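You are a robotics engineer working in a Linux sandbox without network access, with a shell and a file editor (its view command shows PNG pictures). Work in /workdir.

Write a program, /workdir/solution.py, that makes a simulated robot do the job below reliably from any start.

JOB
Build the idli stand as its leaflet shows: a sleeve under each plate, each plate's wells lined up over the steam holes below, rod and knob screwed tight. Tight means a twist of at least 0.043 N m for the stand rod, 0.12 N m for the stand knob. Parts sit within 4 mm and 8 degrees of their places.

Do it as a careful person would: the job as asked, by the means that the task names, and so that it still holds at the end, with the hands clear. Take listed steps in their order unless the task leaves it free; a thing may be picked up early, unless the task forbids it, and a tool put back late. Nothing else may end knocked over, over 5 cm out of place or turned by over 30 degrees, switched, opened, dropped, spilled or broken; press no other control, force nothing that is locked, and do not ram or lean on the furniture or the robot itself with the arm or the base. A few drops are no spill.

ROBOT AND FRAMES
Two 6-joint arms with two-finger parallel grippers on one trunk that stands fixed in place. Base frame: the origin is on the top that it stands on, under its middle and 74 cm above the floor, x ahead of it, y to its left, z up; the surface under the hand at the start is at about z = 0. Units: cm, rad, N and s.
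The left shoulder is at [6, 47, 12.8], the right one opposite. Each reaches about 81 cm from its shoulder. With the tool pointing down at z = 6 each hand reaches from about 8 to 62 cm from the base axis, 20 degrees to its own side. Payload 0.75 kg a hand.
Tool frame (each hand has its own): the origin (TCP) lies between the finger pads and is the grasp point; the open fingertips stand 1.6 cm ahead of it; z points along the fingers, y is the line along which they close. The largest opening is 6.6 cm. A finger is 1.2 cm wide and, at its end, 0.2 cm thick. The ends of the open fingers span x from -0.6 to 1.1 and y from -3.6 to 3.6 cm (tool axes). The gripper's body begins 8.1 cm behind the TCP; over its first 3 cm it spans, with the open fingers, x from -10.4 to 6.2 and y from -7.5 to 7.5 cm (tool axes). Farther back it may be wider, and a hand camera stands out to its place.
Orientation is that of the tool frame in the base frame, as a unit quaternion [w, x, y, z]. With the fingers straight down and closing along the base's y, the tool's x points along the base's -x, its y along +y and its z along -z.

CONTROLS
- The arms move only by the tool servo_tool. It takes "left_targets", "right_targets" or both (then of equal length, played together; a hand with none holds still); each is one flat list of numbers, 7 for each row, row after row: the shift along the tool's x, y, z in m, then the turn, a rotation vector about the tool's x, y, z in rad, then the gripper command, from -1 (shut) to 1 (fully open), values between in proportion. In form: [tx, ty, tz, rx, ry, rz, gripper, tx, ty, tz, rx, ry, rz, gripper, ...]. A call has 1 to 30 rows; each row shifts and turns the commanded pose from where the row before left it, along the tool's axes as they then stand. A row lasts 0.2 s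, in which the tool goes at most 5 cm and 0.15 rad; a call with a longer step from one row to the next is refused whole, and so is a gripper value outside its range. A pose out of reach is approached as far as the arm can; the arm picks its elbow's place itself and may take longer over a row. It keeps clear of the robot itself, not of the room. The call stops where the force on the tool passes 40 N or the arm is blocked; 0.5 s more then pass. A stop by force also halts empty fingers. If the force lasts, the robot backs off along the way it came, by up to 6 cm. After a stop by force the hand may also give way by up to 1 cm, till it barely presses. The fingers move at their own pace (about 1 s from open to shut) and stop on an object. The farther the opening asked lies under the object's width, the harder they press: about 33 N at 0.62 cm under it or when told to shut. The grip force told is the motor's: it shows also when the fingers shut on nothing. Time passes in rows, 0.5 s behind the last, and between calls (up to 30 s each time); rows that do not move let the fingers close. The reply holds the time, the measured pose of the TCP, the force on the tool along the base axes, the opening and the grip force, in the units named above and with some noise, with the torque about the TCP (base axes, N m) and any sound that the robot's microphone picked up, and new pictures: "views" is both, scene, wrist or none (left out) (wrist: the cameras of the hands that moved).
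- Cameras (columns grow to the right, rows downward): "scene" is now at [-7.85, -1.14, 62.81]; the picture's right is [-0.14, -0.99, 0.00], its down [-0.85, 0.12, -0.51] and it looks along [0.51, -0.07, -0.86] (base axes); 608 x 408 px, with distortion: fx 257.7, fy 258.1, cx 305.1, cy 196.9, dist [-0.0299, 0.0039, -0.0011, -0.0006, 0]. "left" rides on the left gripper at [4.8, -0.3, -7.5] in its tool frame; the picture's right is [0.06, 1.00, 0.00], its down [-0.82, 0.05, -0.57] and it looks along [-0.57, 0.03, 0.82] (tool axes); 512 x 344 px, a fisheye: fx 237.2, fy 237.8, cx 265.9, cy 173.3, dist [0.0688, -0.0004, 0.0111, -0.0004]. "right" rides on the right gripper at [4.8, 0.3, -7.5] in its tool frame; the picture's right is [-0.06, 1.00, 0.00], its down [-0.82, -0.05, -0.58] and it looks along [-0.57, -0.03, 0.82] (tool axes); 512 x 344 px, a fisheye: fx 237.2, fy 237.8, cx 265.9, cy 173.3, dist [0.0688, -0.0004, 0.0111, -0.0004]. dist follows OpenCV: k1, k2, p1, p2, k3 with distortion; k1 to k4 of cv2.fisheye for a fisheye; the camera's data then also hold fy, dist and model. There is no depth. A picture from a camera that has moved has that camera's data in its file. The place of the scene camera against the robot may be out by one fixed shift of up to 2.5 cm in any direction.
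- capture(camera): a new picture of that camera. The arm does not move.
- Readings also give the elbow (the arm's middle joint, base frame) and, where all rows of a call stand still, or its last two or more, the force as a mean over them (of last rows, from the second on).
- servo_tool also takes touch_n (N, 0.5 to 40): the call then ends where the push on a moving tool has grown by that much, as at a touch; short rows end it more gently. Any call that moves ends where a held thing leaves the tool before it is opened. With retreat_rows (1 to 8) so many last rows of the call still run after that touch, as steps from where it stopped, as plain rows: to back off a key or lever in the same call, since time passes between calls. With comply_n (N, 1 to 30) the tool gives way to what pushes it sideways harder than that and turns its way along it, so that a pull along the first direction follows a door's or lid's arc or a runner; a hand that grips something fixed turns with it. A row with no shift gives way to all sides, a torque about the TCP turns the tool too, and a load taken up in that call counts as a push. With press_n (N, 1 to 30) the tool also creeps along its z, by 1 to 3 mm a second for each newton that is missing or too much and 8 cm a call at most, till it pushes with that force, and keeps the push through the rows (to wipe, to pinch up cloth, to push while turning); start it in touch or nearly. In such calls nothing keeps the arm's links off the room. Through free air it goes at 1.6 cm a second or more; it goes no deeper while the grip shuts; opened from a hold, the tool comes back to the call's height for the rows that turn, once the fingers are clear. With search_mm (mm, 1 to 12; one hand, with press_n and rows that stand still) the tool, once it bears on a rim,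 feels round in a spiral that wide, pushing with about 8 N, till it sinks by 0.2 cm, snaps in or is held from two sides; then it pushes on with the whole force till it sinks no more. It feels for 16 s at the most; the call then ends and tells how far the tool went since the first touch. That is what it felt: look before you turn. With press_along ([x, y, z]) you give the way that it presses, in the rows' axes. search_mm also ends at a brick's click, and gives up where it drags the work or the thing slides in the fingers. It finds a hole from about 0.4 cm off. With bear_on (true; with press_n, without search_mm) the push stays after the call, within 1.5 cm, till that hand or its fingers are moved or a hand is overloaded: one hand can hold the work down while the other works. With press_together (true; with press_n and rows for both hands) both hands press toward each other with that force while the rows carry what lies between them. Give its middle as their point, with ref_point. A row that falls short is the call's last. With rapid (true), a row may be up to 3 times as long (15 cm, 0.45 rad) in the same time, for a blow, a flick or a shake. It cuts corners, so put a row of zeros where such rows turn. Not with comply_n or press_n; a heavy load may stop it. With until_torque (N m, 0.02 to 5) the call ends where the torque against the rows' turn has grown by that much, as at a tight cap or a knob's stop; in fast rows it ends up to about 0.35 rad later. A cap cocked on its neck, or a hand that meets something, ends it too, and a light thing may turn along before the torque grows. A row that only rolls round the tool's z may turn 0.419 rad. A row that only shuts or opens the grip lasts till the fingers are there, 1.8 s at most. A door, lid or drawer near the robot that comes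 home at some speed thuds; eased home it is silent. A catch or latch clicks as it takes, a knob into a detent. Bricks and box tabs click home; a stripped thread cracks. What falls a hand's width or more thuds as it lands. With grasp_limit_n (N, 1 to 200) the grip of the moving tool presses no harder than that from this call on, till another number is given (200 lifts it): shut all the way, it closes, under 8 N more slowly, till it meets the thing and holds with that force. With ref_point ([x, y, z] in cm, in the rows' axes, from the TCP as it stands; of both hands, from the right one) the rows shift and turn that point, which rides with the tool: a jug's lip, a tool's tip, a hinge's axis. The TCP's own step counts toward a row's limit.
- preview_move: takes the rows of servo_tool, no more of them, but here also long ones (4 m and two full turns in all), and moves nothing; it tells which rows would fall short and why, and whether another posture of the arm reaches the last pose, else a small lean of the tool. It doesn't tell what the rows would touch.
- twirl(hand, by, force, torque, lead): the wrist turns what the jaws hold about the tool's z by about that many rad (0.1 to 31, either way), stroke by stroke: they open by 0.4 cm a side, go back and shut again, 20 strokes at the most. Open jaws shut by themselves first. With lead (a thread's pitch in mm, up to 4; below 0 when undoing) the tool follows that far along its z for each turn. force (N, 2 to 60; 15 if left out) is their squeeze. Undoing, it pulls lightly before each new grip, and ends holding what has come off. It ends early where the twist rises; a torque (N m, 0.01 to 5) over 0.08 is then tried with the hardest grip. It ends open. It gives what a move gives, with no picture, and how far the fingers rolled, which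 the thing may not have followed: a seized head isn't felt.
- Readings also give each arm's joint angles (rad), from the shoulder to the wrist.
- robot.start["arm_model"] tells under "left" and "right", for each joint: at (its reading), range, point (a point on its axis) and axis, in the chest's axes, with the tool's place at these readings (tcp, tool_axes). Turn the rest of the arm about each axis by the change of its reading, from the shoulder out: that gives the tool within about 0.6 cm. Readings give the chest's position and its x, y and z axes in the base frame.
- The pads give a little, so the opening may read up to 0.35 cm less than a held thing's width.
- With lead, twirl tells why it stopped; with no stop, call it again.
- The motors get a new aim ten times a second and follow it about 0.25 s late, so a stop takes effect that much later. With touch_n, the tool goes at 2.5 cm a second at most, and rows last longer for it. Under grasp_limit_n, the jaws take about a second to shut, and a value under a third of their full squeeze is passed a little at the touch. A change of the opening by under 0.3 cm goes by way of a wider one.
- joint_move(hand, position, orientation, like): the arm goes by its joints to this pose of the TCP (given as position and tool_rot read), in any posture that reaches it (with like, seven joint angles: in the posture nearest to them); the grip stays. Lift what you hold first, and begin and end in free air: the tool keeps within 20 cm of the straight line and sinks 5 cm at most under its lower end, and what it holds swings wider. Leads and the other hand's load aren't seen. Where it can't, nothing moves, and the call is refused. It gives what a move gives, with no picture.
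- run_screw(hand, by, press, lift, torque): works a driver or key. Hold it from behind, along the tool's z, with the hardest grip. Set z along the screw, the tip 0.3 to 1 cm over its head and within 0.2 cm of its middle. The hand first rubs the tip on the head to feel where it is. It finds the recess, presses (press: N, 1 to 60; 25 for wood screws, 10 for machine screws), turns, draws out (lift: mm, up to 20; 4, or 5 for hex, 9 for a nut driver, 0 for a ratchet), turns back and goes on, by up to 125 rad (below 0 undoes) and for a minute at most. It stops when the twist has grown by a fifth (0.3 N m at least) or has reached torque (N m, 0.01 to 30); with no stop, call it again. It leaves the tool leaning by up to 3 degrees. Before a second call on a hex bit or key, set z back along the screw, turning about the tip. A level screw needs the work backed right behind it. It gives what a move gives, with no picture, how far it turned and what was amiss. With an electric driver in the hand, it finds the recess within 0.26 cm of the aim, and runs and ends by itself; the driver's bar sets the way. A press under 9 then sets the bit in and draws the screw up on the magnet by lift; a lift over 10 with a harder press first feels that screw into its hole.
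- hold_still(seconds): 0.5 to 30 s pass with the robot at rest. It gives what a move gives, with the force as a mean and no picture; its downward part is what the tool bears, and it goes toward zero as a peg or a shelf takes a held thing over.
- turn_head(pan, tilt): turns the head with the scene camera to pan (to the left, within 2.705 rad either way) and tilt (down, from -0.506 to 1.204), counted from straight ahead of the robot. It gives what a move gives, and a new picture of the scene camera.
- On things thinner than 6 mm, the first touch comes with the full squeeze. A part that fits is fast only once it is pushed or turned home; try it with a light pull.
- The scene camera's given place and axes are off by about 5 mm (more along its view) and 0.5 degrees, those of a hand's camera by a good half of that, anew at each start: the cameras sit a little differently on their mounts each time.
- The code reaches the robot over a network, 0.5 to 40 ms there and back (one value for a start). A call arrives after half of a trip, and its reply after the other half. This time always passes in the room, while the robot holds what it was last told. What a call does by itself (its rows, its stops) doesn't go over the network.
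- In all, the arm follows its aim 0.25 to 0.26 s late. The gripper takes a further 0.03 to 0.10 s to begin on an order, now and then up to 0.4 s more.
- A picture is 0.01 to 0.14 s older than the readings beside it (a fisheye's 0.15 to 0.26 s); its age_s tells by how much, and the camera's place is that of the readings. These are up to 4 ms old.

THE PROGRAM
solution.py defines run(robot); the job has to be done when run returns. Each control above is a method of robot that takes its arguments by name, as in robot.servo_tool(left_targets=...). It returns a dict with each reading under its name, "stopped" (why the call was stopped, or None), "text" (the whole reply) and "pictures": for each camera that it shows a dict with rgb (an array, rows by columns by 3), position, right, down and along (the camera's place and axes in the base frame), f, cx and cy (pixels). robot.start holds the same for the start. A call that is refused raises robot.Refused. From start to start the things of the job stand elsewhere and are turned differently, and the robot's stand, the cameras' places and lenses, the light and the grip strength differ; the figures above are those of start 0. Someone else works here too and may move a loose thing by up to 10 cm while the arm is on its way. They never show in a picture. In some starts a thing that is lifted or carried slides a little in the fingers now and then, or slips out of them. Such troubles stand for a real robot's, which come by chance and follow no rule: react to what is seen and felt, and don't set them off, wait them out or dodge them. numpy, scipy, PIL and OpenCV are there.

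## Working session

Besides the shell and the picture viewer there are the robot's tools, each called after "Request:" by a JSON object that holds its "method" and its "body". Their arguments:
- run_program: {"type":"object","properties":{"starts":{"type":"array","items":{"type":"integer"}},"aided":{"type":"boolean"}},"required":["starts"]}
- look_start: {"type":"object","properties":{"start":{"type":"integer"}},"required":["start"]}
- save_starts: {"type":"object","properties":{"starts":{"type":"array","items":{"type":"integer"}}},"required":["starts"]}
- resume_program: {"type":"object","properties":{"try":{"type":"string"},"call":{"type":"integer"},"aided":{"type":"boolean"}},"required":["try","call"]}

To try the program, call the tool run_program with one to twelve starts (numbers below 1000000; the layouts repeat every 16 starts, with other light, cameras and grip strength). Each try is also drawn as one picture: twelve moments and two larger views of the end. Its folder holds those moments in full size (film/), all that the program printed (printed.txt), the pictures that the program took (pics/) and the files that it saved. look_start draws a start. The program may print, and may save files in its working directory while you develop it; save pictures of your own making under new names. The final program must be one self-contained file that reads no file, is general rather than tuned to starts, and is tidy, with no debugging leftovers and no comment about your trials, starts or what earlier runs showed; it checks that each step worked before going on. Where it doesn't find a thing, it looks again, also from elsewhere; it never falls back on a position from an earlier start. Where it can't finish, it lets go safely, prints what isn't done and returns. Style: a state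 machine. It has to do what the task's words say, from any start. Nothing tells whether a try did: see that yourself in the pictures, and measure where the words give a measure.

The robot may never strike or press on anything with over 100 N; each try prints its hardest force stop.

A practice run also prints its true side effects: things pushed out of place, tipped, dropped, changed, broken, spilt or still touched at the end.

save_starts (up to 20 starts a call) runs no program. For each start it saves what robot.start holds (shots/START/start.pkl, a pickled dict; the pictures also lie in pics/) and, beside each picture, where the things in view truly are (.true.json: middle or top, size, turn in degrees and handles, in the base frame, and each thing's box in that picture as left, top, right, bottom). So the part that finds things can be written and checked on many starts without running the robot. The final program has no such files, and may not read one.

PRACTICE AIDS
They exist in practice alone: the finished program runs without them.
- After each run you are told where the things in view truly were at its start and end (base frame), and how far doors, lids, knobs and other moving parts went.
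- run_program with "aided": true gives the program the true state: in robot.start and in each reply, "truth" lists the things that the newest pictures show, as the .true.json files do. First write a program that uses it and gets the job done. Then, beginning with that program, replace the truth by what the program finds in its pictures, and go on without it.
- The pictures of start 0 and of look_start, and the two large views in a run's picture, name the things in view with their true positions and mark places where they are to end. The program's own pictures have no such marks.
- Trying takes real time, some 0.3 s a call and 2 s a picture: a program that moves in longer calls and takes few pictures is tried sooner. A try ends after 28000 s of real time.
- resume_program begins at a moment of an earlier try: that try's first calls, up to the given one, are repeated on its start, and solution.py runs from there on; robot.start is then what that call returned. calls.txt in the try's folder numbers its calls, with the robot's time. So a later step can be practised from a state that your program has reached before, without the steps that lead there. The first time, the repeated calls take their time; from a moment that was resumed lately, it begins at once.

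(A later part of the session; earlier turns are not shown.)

```bash
cd /workdir; ls runs/003_start0 runs/003_start0/*/; head -30 runs/003_start0/printed.txt; cat runs/003_start0/calls.txt
```

```text
runs/003_start0:
calls.txt
film
film.png
pics
printed.txt
solution.py

runs/003_start0/film/:
00_0s.png
01_0s.png
02_7s.png
03_7s.png
04_8s.png
05_8s.png
06_15s.png
07_15s.png
08_21s.png
09_21s.png
10_25s.png
11_25s.png

runs/003_start0/pics/:
000_left.json
000_left.png
000_right.json
000_right.png
000_scene.json
000_scene.png
008_scene.json
008_scene.png
010_right.json
010_right.png
011_right.json
011_right.png
012_right.json
012_right.png
015_right.json
015_right.png
016_right.json
016_right.png
018_right.json
018_right.png
020_right.json
020_right.png
021_right.json
021_right.png
/workdir/runs/003_start0 ['.link', 'solution.py', 'printed.txt', 'pics'] True ['Refused', 'start']
[34.33, 23.76, 23.13] [-0.005, 0.001, 1.0, 0.004] 0.9
[34.33, 23.76, 23.13] [-0.005, 0.001, 1.0, 0.004] 1.9
time_s: 1.9
left_position: [34.33, 23.76, 23.13]
left_tool_rot: [-0.005, 0.001, 1.0, 0.004]
left_contact_force: [0.6, -0.8, 1.1]
left_mean force: [1.27, -1.03, 0.89]
left_moment: [0.01, 0.06, -0.01]
left_grip_width: 6.59
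left_grip_force: 0.0
left_joint angles: [0.688, 0.033, 0.0, 1.522, 0.0, 1.602, 0.684]
left_elbow: [11.39, 42.61, 42.6]
right_position: [27.43, -8.87, 26.43]
right_tool_rot: [-0.005, -0.002, 1.0, -0.005]
right_contact_force: [1.3, -0.3, 0.5]
right_mean force: [-0.03, -0.06, -0.25]
right_moment: [0.01, 0.0, 0.0]
right_grip_width: 6.59
right_grip_force: 0.0
right_joint angles: [1.058, 0.309, 0.0, 1.031, 0.003, 1.815, 1.052]
right_elbow: [13.31, -34.09, 39.61]
left joints allow a turn about the tool's z of: [3.665, -2.269]
chest position: [-0.01, 0.0, 12.78]
chest axes: [[1.0, 0.0, 0.0], [0.0, 1.0, 0.0], [0.0, 0.0, 1.0]]
head pan, tilt: [-0.14, 1.031]
left aim [28, 35, 25] got [28.11, 34.7, 25.21] angerr [ 0.11 -0.23 -0.23] [1.1, 0.0, 1.4] None 3.2
left aim [28, 35, 25] got [27.89, 35.13, 24.97] angerr [0.   0.23 0.34] [1.3, -1.3, 2.1] None 4.0
left aim [28, 35, 25] got [27.92, 35.18, 24.93] angerr [0.   0.34 0.23] [1.6, -0.6, 0.6] None 4.7
right aim [28, -35, 25] got [28.18, -34.99, 25.01] angerr [-0.34  0.34  0.11] [2.9, 0.5, 1.7] None 6.6
1 0.9 s servo_tool
2 1.9 s servo_tool
3 3.2 s servo_tool
4 4.0 s servo_tool
5 4.7 s servo_tool
6 6.6 s servo_tool
7 7.9 s turn_head
8 10.2 s servo_tool
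9 10.3 s capture
10 11.4 s servo_tool
11 12.8 s servo_tool
12 14.7 s servo_tool
13 16.1 s servo_tool
14 17.6 s servo_tool
15 19.2 s servo_tool
16 21.4 s servo_tool
17 22.7 s servo_tool
18 24.6 s servo_tool
```

```bash
cd /workdir; cat > dev/mont.py <<'EOF'
import sys,cv2,numpy as np
# usage: mont.py out cols scale [rot] files...
out,cols,sc=sys.argv[1],int(sys.argv[2]),float(sys.argv[3]); fs=sys.argv[4:]
rot=False
if fs[0]=='rot': rot=True; fs=fs[1:]
ims=[]
for f in fs:
    im=cv2.imread(f)
    if rot and 'scene' not in f: im=im[::-1,::-1].copy()
    im=cv2.resize(im,None,fx=sc,fy=sc,interpolation=cv2.INTER_CUBIC if sc>1 else cv2.INTER_AREA)
    cv2.putText(im,f.split('/')[-1][:-4],(4,14),0,0.45,(0,255,255),1); ims.append(im)
H=max(i.shape[0] for i in ims);W=max(i.shape[1] for i in ims)
ims=[cv2.copyMakeBorder(i,0,H-i.shape[0],0,W-i.shape[1],0) for i in ims]
while len(ims)%cols: ims.append(np.zeros_like(ims[0]))
cv2.imwrite(out,np.vstack([np.hstack(ims[i:i+cols]) for i in range(0,len(ims),cols)]))
EOF
P=runs/003_start0/pics; python3 dev/mont.py pics/a.png 2 1.8 rot $P/010_right.png $P/011_right.png $P/012_right.png $P/008_scene.png;  python3 dev/mont.py pics/b.png 2 1.7 rot $P/015_right.png $P/016_right.png $P/018_right.png $P/020_right.png
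```

```text
(no output)
```

View /workdir/pics/a.png

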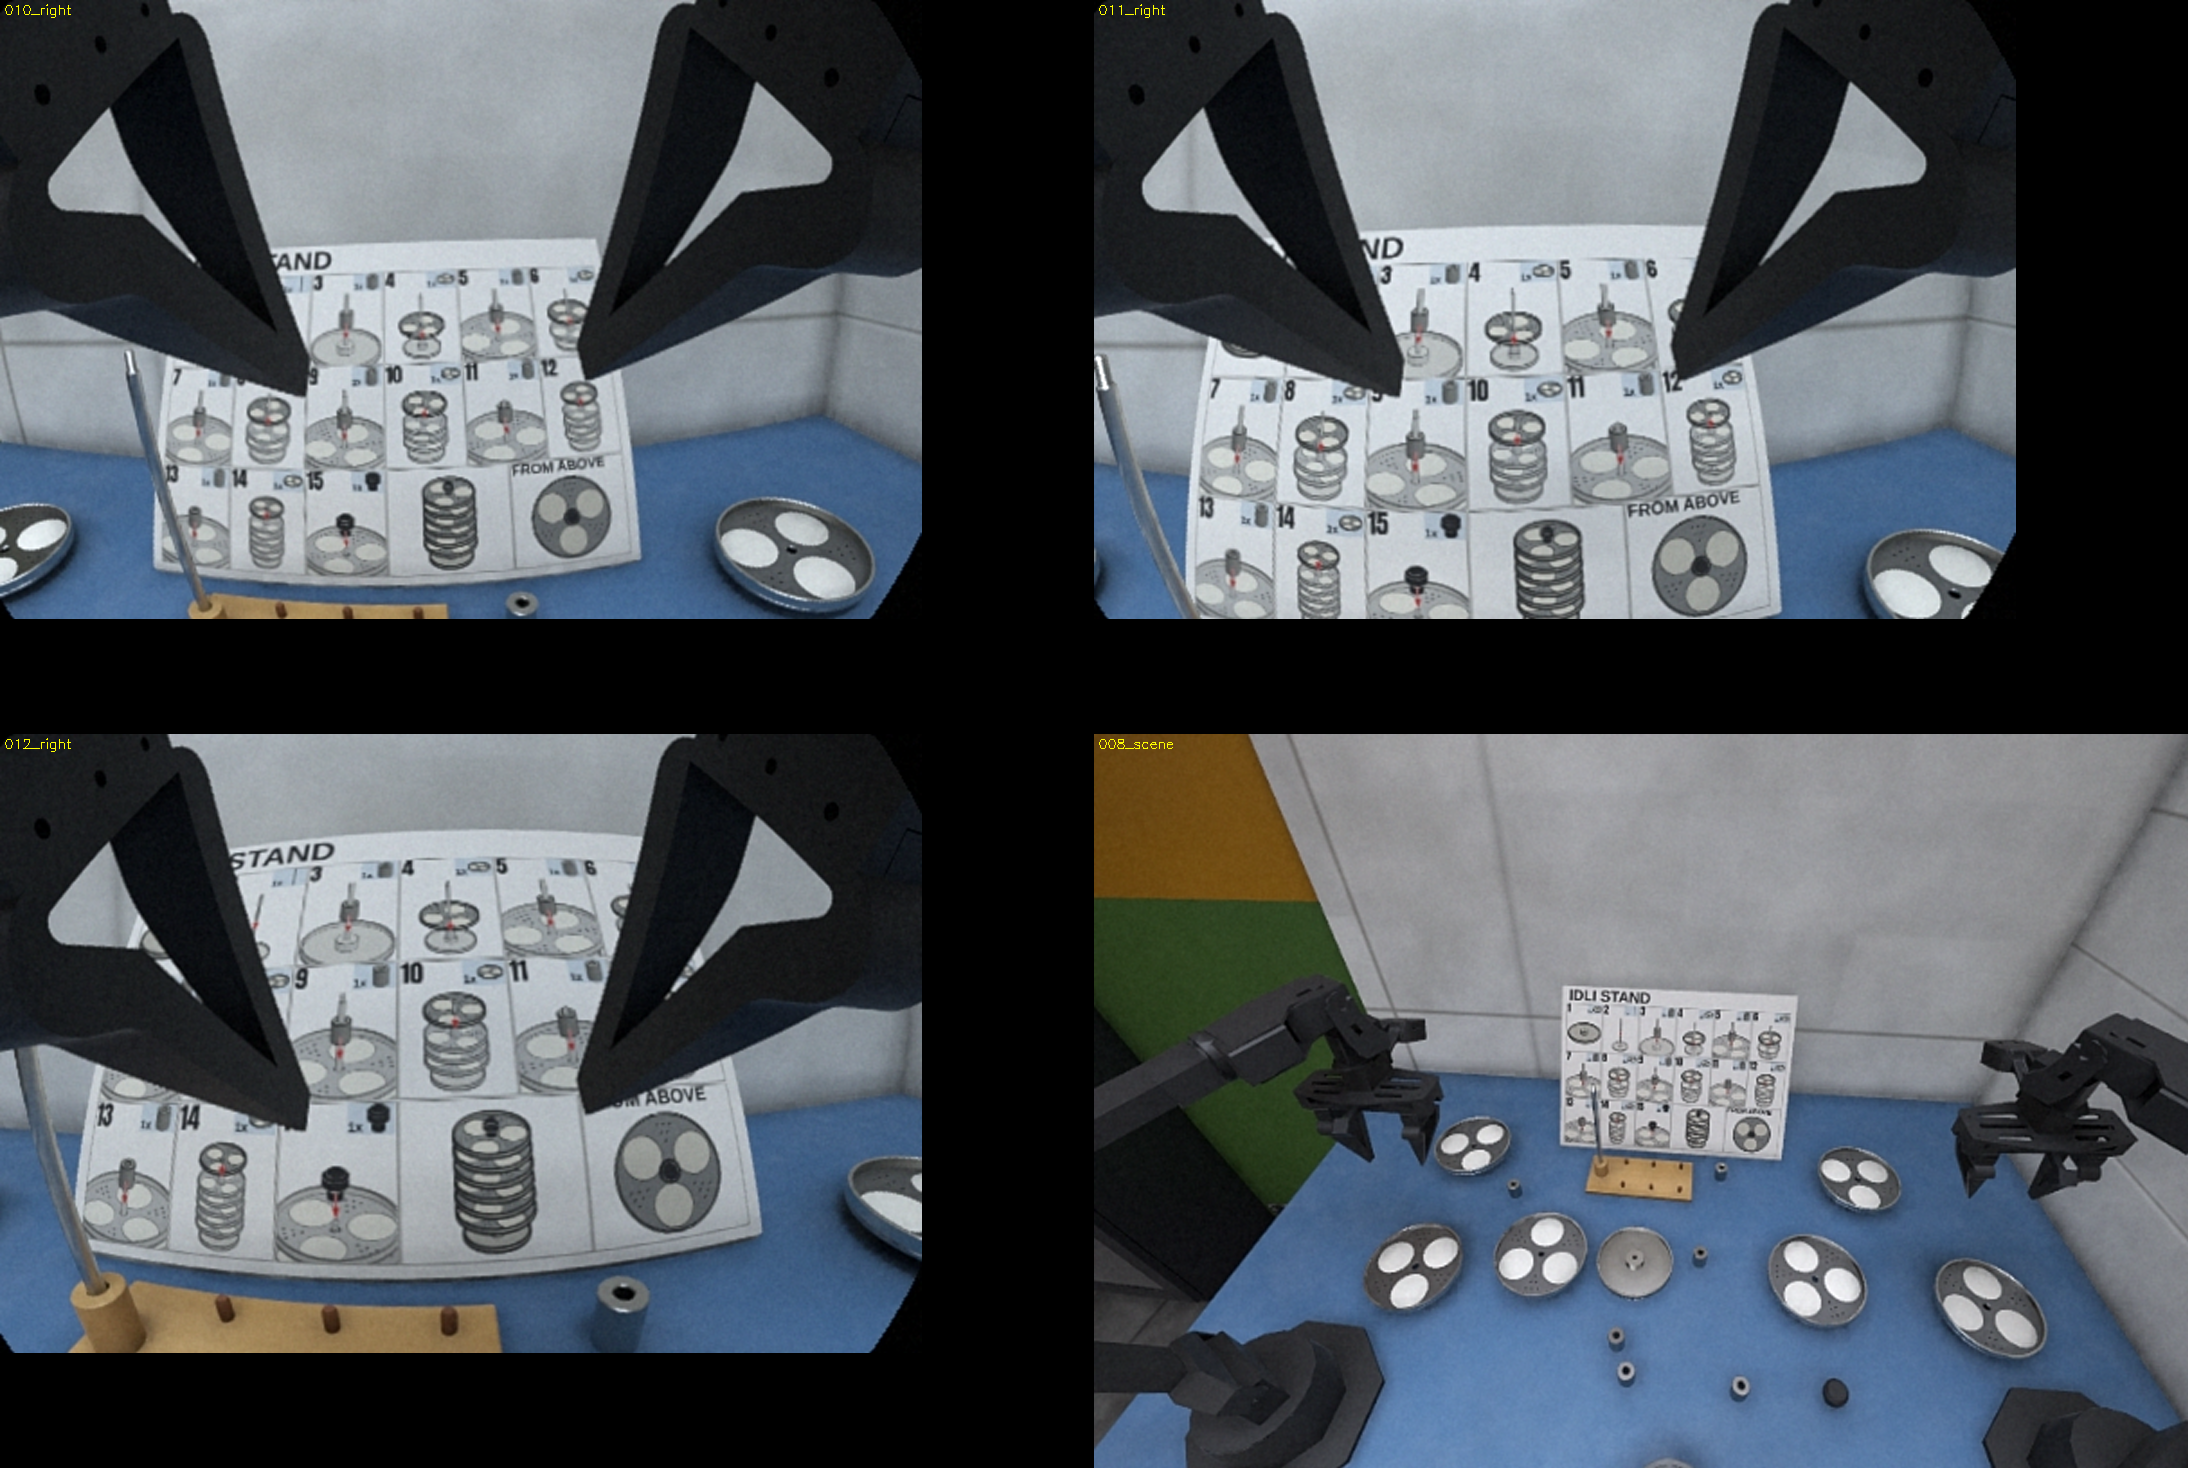

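View /workdir/pics/b.png

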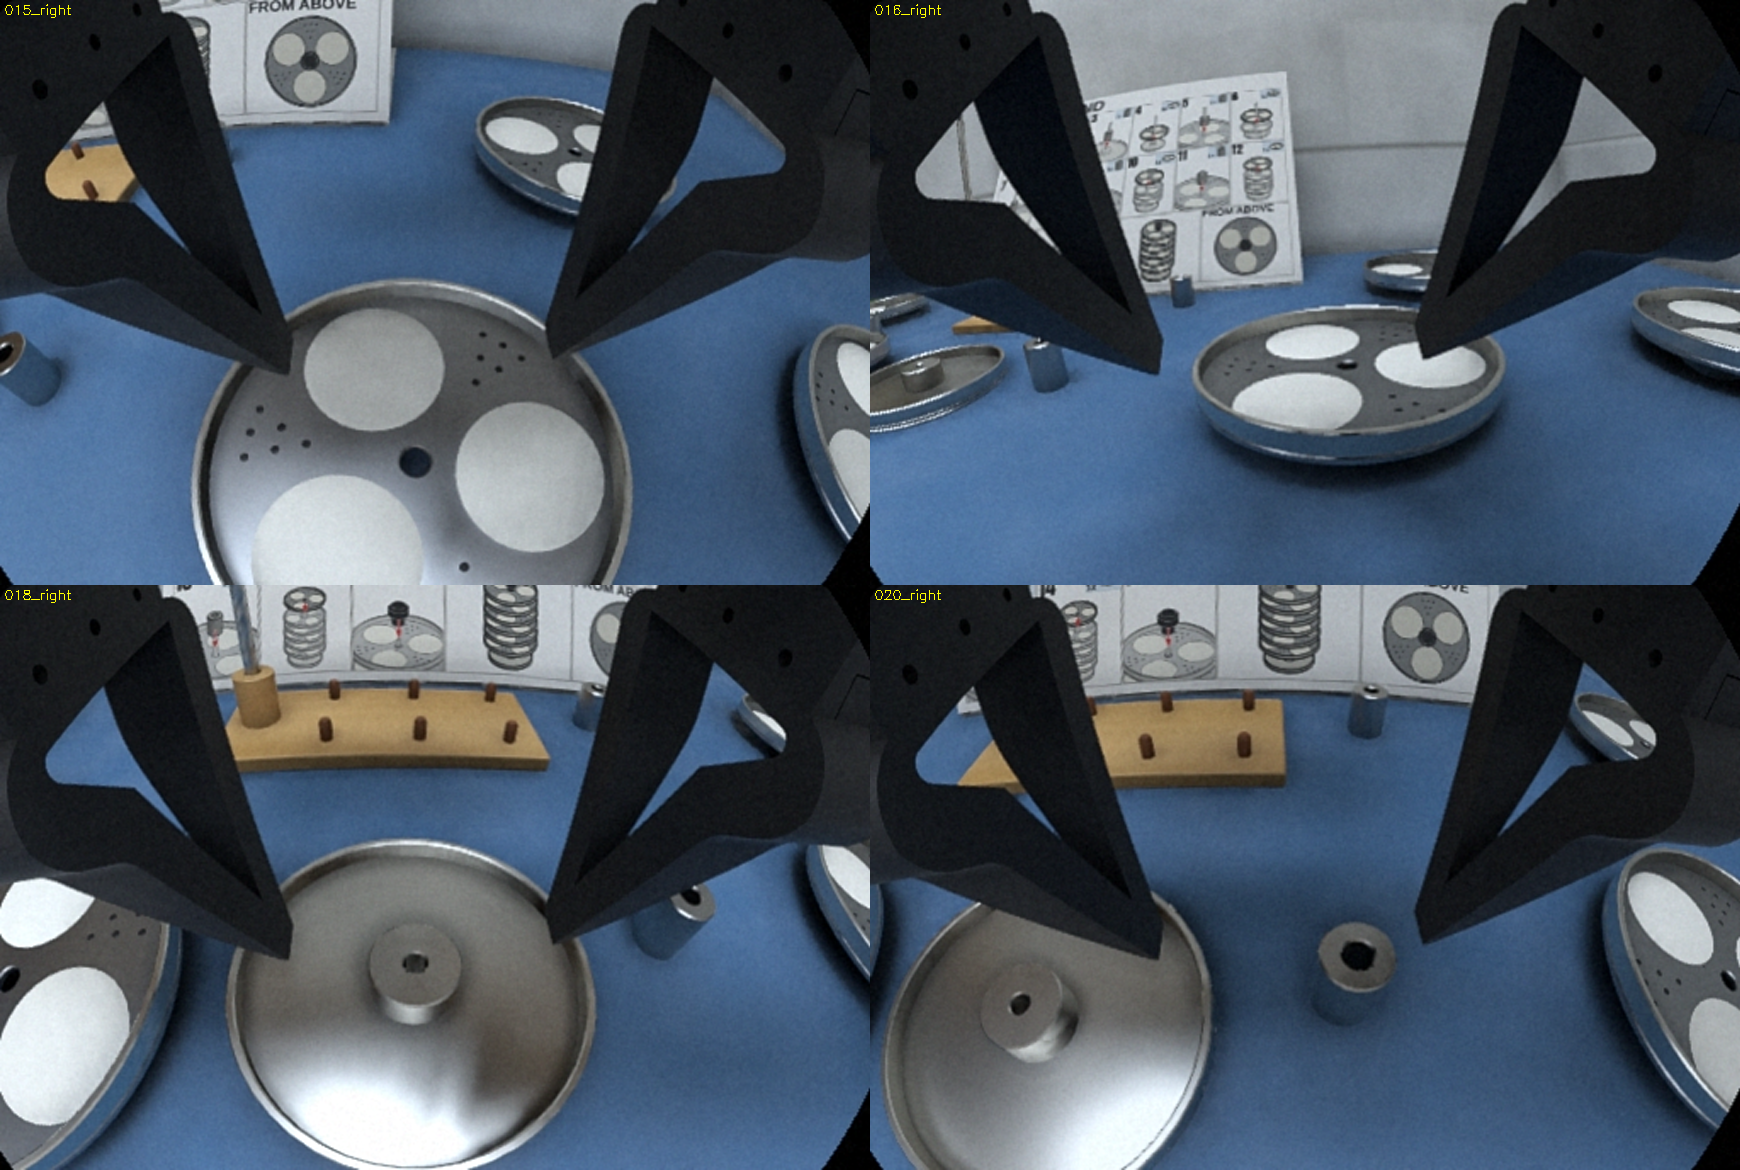

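```bash
cd /workdir; python3 -c "
import pickle,cv2,numpy as np
ims=[]
for s in range(4,16):
    st=pickle.load(open(f'shots/{s}/start.pkl','rb'))
    ims.append(st['pictures']['scene']['rgb'][:,:,::-1])
cv2.imwrite('pics/a.png',np.vstack([np.hstack(ims[3*k:3*k+3]) for k in range(4)]))
for s in range(16):
    st=pickle.load(open(f'shots/{s}/start.pkl','rb'))
    print(s,[(c,p['f'],p['fy'],p['cx'],p['cy'],list(p['dist'].tolist()),p['rgb'].shape[:2]) for c,p in st['pictures'].items() if c!='right'], st['pictures']['scene']['position']) if s<5 else None
    from scipy.spatial.transform import Rotation as Rot
    o=[]
    for h in ('left','right'):
        q=st[h+'_tool_rot'];R=Rot.from_quat([q[1],q[2],q[3],q[0]]).as_matrix();p=st['pictures'][h]
        o+=[(R.T@(p['position']-st[h+'_position'])).round(2),(R.T@p['along']).round(3),(R.T@p['right']).round(3)]
    print(s,*o)
"
```

```text
0 [('scene', 257.7, 258.1, 305.1, 196.9, [-0.0299, 0.0039, -0.0011, -0.0006, 0.0], (408, 608)), ('left', 237.2, 237.8, 265.9, 173.3, [0.0688, -0.0004, 0.0111, -0.0004], (344, 512))] [-7.85 -1.14 62.81]
0 [ 4.69 -0.35 -7.46] [-0.573  0.035  0.819] [0.061 0.998 0.001] [ 4.74  0.3  -7.45] [-0.573 -0.036  0.818] [-0.059  0.998  0.003]
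1 [('scene', 248.4, 248.8, 305.1, 196.9, [-0.0299, 0.0039, -0.0011, -0.0006, 0.0], (408, 608)), ('left', 237.2, 237.8, 265.9, 173.3, [0.0688, -0.0004, 0.0111, -0.0004], (344, 512))] [-7.22 -2.44 63.72]
1 [ 4.84 -0.28 -7.46] [-0.573  0.033  0.819] [0.058 0.998 0.   ] [ 4.8   0.28 -7.43] [-0.574 -0.035  0.818] [-0.059  0.998  0.001]
2 [('scene', 313.6, 314.0, 305.1, 196.9, [-0.0299, 0.0039, -0.0011, -0.0006, 0.0], (408, 608)), ('left', 237.2, 237.8, 265.9, 173.3, [0.0688, -0.0004, 0.0111, -0.0004], (344, 512))] [-7.53 -1.27 63.14]
2 [ 4.77 -0.34 -7.45] [-0.575  0.035  0.818] [ 0.06   0.998 -0.   ] [ 4.75  0.27 -7.44] [-0.574 -0.035  0.818] [-0.06   0.998  0.001]
3 [('scene', 261.7, 262.1, 305.1, 196.9, [-0.0299, 0.0039, -0.0011, -0.0006, 0.0], (408, 608)), ('left', 237.2, 237.8, 265.9, 173.3, [0.0688, -0.0004, 0.0111, -0.0004], (344, 512))] [-8.58 -1.71 62.27]
3 [ 4.72 -0.25 -7.43] [-0.573  0.033  0.819] [0.06  0.998 0.002] [ 4.77  0.3  -7.44] [-0.572 -0.035  0.819] [-0.061  0.998  0.   ]
4 [('scene', 278.9, 279.2, 305.1, 196.9, [-0.0299, 0.0039, -0.0011, -0.0006, 0.0], (408, 608)), ('left', 237.2, 237.8, 265.9, 173.3, [0.0688, -0.0004, 0.0111, -0.0004], (344, 512))] [-7.1  -1.34 63.59]
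4 [ 4.77 -0.36 -7.46] [-0.575  0.033  0.818] [0.06  0.998 0.002] [ 4.74  0.27 -7.47] [-0.575 -0.037  0.818] [-0.061  0.998  0.003]
5 [ 4.75 -0.3  -7.45] [-0.572  0.034  0.82 ] [0.061 0.998 0.001] [ 4.78  0.27 -7.44] [-0.572 -0.035  0.819] [-0.06   0.998  0.   ]
6 [ 4.69 -0.3  -7.45] [-0.572  0.036  0.819] [ 0.06   0.998 -0.002] [ 4.73  0.32 -7.47] [-0.573 -0.034  0.819] [-0.062  0.998 -0.002]
7 [ 4.74 -0.29 -7.47] [-0.573  0.035  0.819] [ 0.06   0.998 -0.   ] [ 4.74  0.31 -7.48] [-0.573 -0.035  0.819] [-0.06   0.998  0.001]
8 [ 4.72 -0.33 -7.46] [-0.573  0.035  0.819] [ 0.06   0.998 -0.   ] [ 4.7   0.29 -7.44] [-0.573 -0.034  0.819] [-0.059  0.998 -0.   ]
9 [ 4.75 -0.37 -7.44] [-0.575  0.037  0.817] [ 0.062  0.998 -0.001] [ 4.75  0.27 -7.43] [-0.574 -0.034  0.818] [-0.059  0.998  0.   ]
10 [ 4.68 -0.25 -7.45] [-0.573  0.034  0.819] [0.06  0.998 0.001] [ 4.78  0.34 -7.45] [-0.574 -0.036  0.818] [-0.061  0.998  0.001]
11 [ 4.8  -0.34 -7.47] [-0.572  0.036  0.819] [ 0.061  0.998 -0.002] [ 4.73  0.26 -7.41] [-0.573 -0.035  0.819] [-0.062  0.998 -0.001]
12 [ 4.75 -0.33 -7.47] [-0.574  0.035  0.818] [ 0.06   0.998 -0.   ] [ 4.74  0.29 -7.42] [-0.573 -0.034  0.819] [-0.06   0.998 -0.   ]
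13 [ 4.71 -0.34 -7.48] [-0.573  0.036  0.819] [ 0.06   0.998 -0.001] [ 4.74  0.28 -7.41] [-0.573 -0.034  0.819] [-0.061  0.998 -0.001]
14 [ 4.7  -0.3  -7.47] [-0.575  0.035  0.818] [ 0.059  0.998 -0.001] [ 4.75  0.31 -7.45] [-0.574 -0.034  0.818] [-0.06   0.998 -0.001]
15 [ 4.72 -0.3  -7.46] [-0.574  0.032  0.818] [0.06  0.998 0.002] [ 4.72  0.28 -7.46] [-0.575 -0.037  0.818] [-0.06   0.998  0.003]
```

View /workdir/pics/a.png

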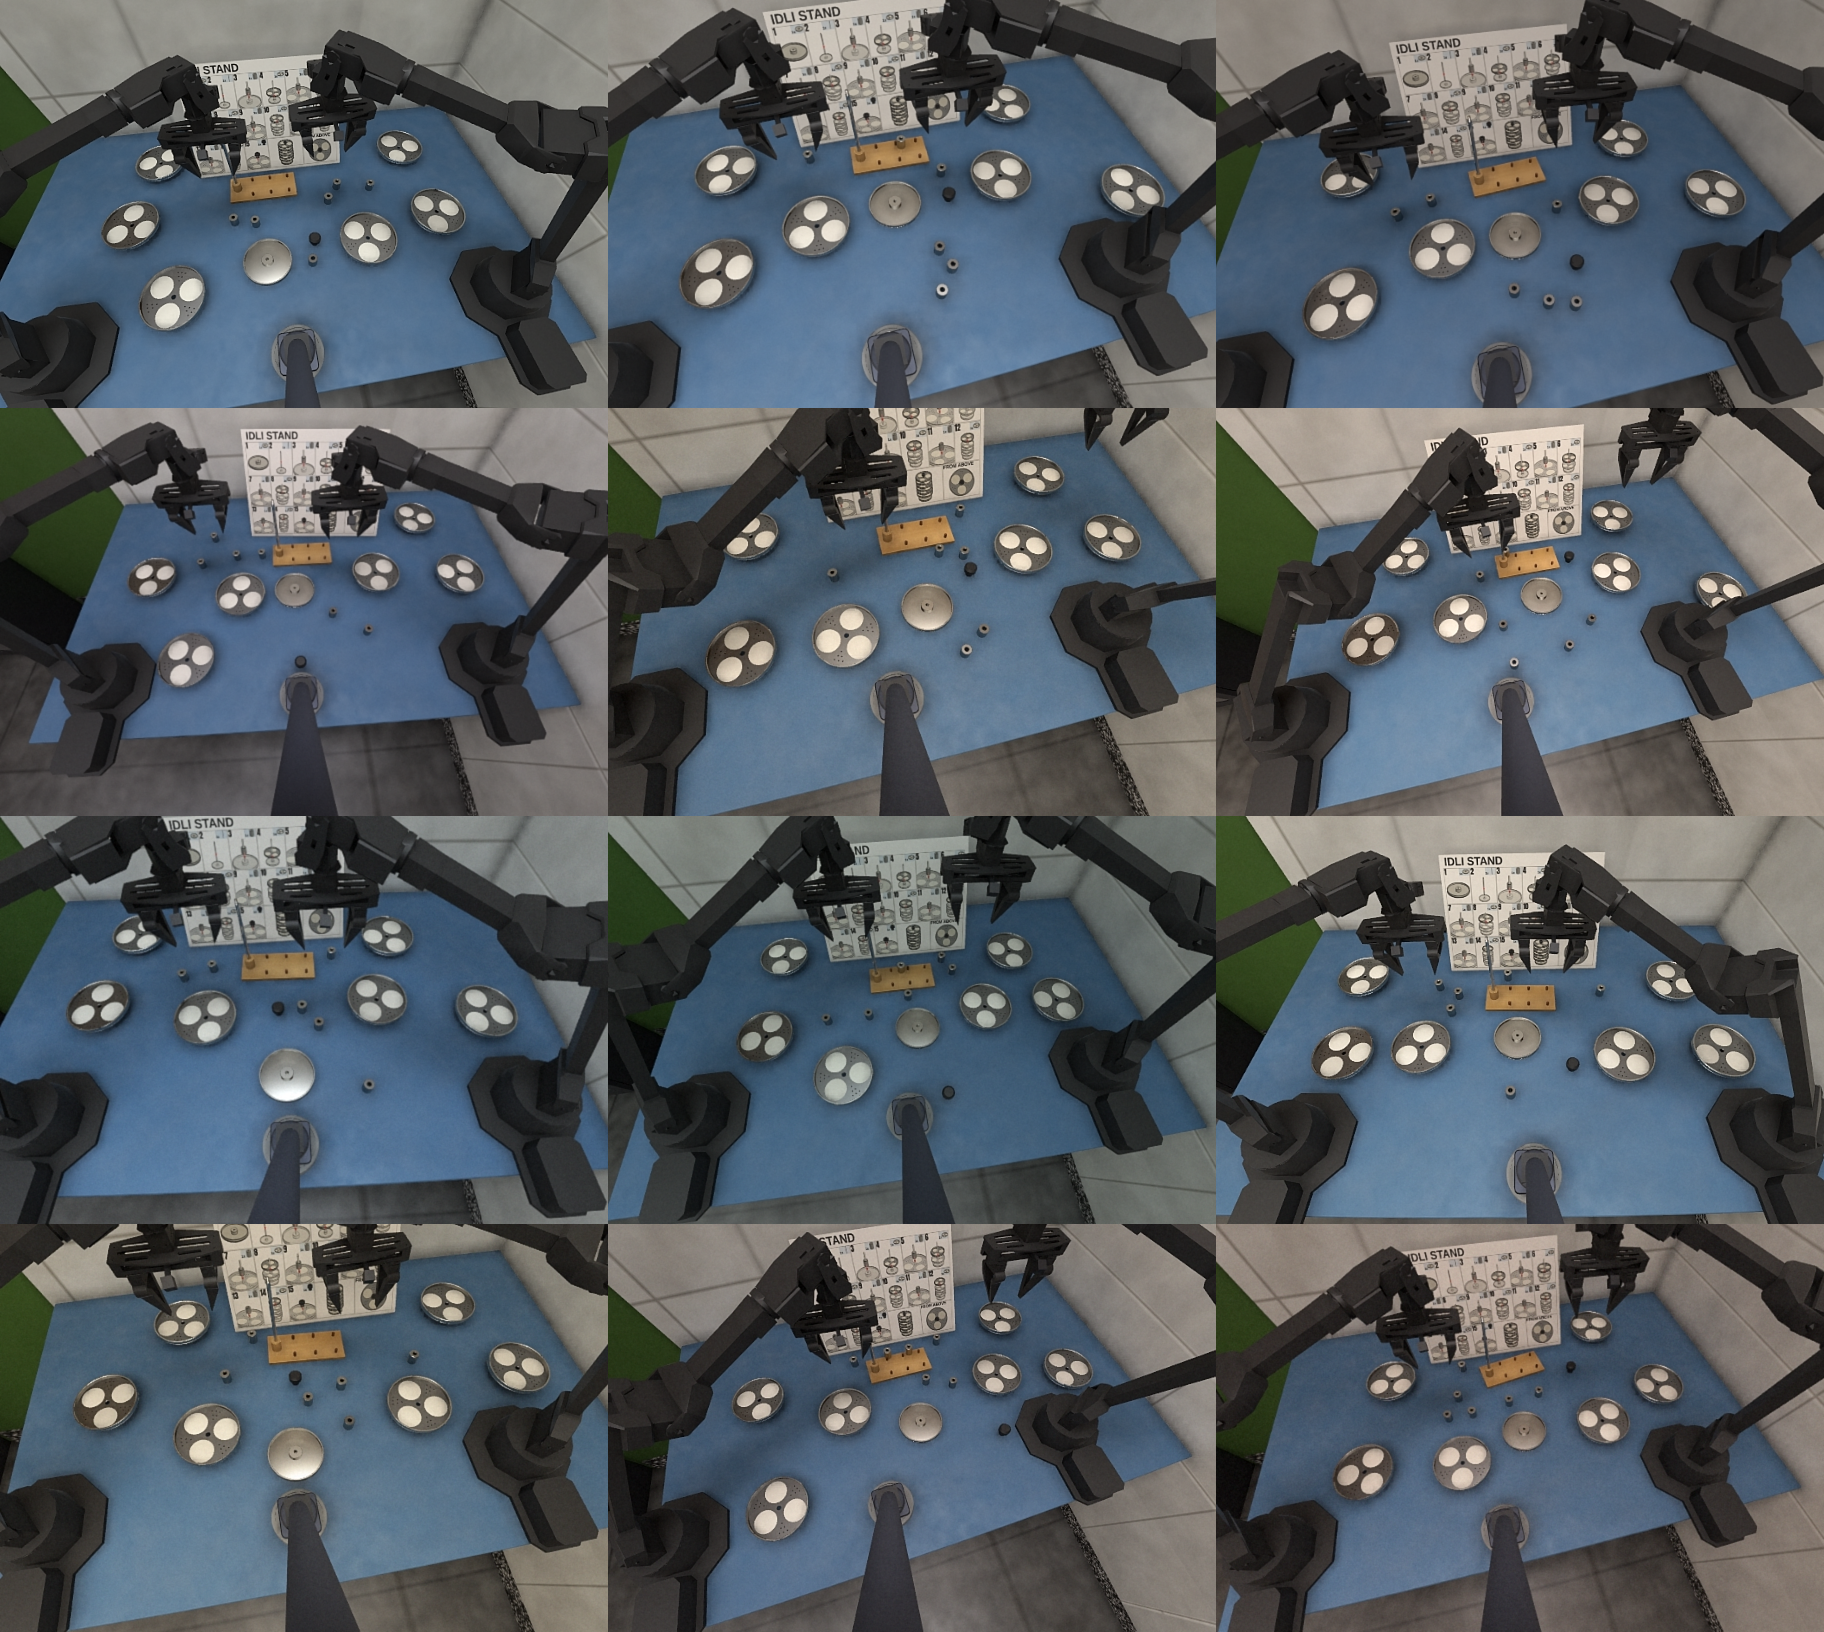

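```bash
cd /workdir
cat > dev/lib.py <<'EOF'
import numpy as np, pickle, cv2
from scipy.spatial.transform import Rotation as Rot
np.set_printoptions(precision=3,suppress=True,linewidth=170)
def qR(q): return Rot.from_quat([q[1],q[2],q[3],q[0]]).as_matrix()
def Rq(R):
    q=Rot.from_matrix(R).as_quat(); return [float(v) for v in (q[3],q[0],q[1],q[2])]
DOWN=np.diag([-1.,1,-1])
def Rv(v): return Rot.from_rotvec(np.asarray(v,float)).as_matrix()
def Lg(R): return Rot.from_matrix(R).as_rotvec()
def Rz(a): return Rv([0,0,a])
def Ry(a): return Rv([0,a,0])
def Rx(a): return Rv([a,0,0])
def rows(p0,R0,p1,R1,g,v=4.,w=0.14):
    rv=Lg(R0.T@R1)
    n=int(max(1,np.ceil(np.linalg.norm(p1-p0)/v),np.ceil(np.linalg.norm(rv)/w)))
    out=[];R=R0
    for i in range(n):
        out.append([float(x) for x in list(R.T@(p1-p0)/n/100)+list(rv/n)+[g]])
        R=R@Rv(rv/n)
    return out
class Rec:
    def __init__(s,robot):
        s.robot=robot; s.start=robot.start; s.Refused=robot.Refused; s.f=open('log.pkl','wb'); s.n=0
        pickle.dump(('start',{},robot.start,None),s.f); s.note=None; s.last=robot.start
    def __getattr__(s,name):
        fn=getattr(s.robot,name)
        def call(**kw):
            r=fn(**kw); s.n+=1
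            pickle.dump((name,kw,r,s.note),s.f); s.f.flush()
            if 'left_position' in r: s.last=r
            return r
        return call
def load(run):
    import glob
    d=glob.glob(f'/workdir/runs/{run:03d}_*')[0] if isinstance(run,int) else run
    out=[]
    with open(d+'/log.pkl','rb') as f:
        while True:
            try: out.append(pickle.load(f))
            except EOFError: return out
class Arm:
    def __init__(s,rob,h):
        s.rob=rob;s.h=h;s.g=1.; s.sync()
    def sync(s): s.p,s.R=s.read()
    def read(s): return np.array(s.rob.last[s.h+'_position']),qR(s.rob.last[s.h+'_tool_rot'])
    def go(s,p=None,R=None,g=None,v=4.,w=0.14,hold=0,show=True,**kw):
        p=s.p if p is None else np.array(p,float); R=s.R if R is None else R
        if g is not None: s.g=g
        rs=rows(s.p,s.R,p,R,s.g,v,w)+[[0,0,0,0,0,0,s.g]]*hold
        s.p,s.R=p,R
        s.rob.note=(s.h,p,R)
        while rs:
            k=dict(kw)
            if len(rs)>30: k.pop('views',None)
            r=s.rob.servo_tool(**{s.h+'_targets':sum(rs[:30],[])},**k); rs=rs[30:]
            if r['stopped']: break
        pm,Rm=s.read()
        if show: print(s.rob.n,s.h[0],'aim',p.round(2),'err',(pm-p).round(2),'ang',np.degrees(Lg(Rm@R.T)).round(1),'F',r[s.h+'_contact_force'],'w',r[s.h+'_grip_width'],r[s.h+'_grip_force'],r['stopped'] or '')
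        return r
class Cam:
    def __init__(s,p):
        s.rgb=p.get('rgb'); s.p=np.array(p['position'],float)
        R=np.array([p['right'],p['down'],p['along']],float).T
        u,_,vt=np.linalg.svd(R); s.R=u@vt
        s.f=np.array([p['f'],p['fy']]); s.c=np.array([p['cx'],p['cy']]); s.k=np.array(p['dist'],float); s.fish=p['model']=='fisheye'
    def pix(s,X):
        X=np.asarray(X,float); k=s.k
        if s.fish:
            r=np.hypot(X[...,0],X[...,1])+1e-12; t=np.arctan2(r,X[...,2]); t2=t*t
            d=t*(1+t2*(k[0]+t2*(k[1]+t2*(k[2]+t2*k[3]))))
            return X[...,:2]*(d/r)[...,None]*s.f+s.c
        x=X[...,0]/X[...,2];y=X[...,1]/X[...,2];r2=x*x+y*y; a=1+r2*(k[0]+r2*(k[1]+r2*k[4]))
        return np.stack([x*a+2*k[2]*x*y+k[3]*(r2+2*x*x),y*a+k[2]*(r2+2*y*y)+2*k[3]*x*y],-1)*s.f+s.c
    def proj(s,X): return s.pix((np.asarray(X,float)-s.p)@s.R)
    def ray(s,uv):
        uv=np.asarray(uv,float); m=(uv-s.c)/s.f; k=s.k
        if s.fish:
            d=np.hypot(m[...,0],m[...,1])+1e-12; t=d.copy()
            for _ in range(12):
                t2=t*t; t=d/(1+t2*(k[0]+t2*(k[1]+t2*(k[2]+t2*k[3]))))
            return np.concatenate([m*(np.sin(t)/d)[...,None],np.cos(t)[...,None]],-1)
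        x=m.copy()
        for _ in range(8):
            x=x+m-(s.pix(np.concatenate([x,np.ones_like(x[...,:1])],-1))-s.c)/s.f
        v=np.concatenate([x,np.ones_like(x[...,:1])],-1); return v/np.linalg.norm(v,axis=-1,keepdims=True)
    def onz(s,uv,z):
        d=s.ray(uv)@s.R.T; return s.p+d*((z-s.p[2])/d[...,2])[...,None]
EOF
cat > solution.py <<'EOF'
import sys; sys.path.insert(0,'/workdir/dev')
from lib import *
def run(robot):
    rob=Rec(robot); L=Arm(rob,'left'); A=Arm(rob,'right')
    L.go([28,40,25],DOWN)
    A.go([28,-20,20],DOWN,views='wrist')
    p0=np.array([29,-19,9.]); R0=Rz(0.9)@DOWN
    A.go(p0,R0,hold=2,views='wrist')
    for ax in range(3):
        for d in [.1,.2,.3,.4,.6,1.0,.9,.8,.6,.4,0]:
            A.go(p0+np.eye(3)[ax]*d,views='wrist' if d in (0,.4,1.0) else 'none')
    for yaw,tilt,p in [(0,0,[29,-20,14]),(0,0,[29,-20,25]),(0,0,[29,-20,8]),(1.5,0,[29,-20,10]),(-1,0,[29,-20,10]),(0,.5,[33,-20,10]),(0,-.5,[22,-20,8]),(0,.6,[35,-20,20]),
                      (0,0,[26,-43,10]),(0,0,[26,-43,22]),(0,0,[47,-31,10]),(0,0,[47,-31,22]),(1,0,[29,-8,20]),(1,0,[29,8,20]),(0,0,[29,8,12]),(1.5,0,[29,14,12]),(0,0,[29,-20,14])]:
        A.go(p,Rz(yaw)@Ry(tilt)@DOWN,hold=1,views='wrist')
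EOF
```

```text
(no output)
```

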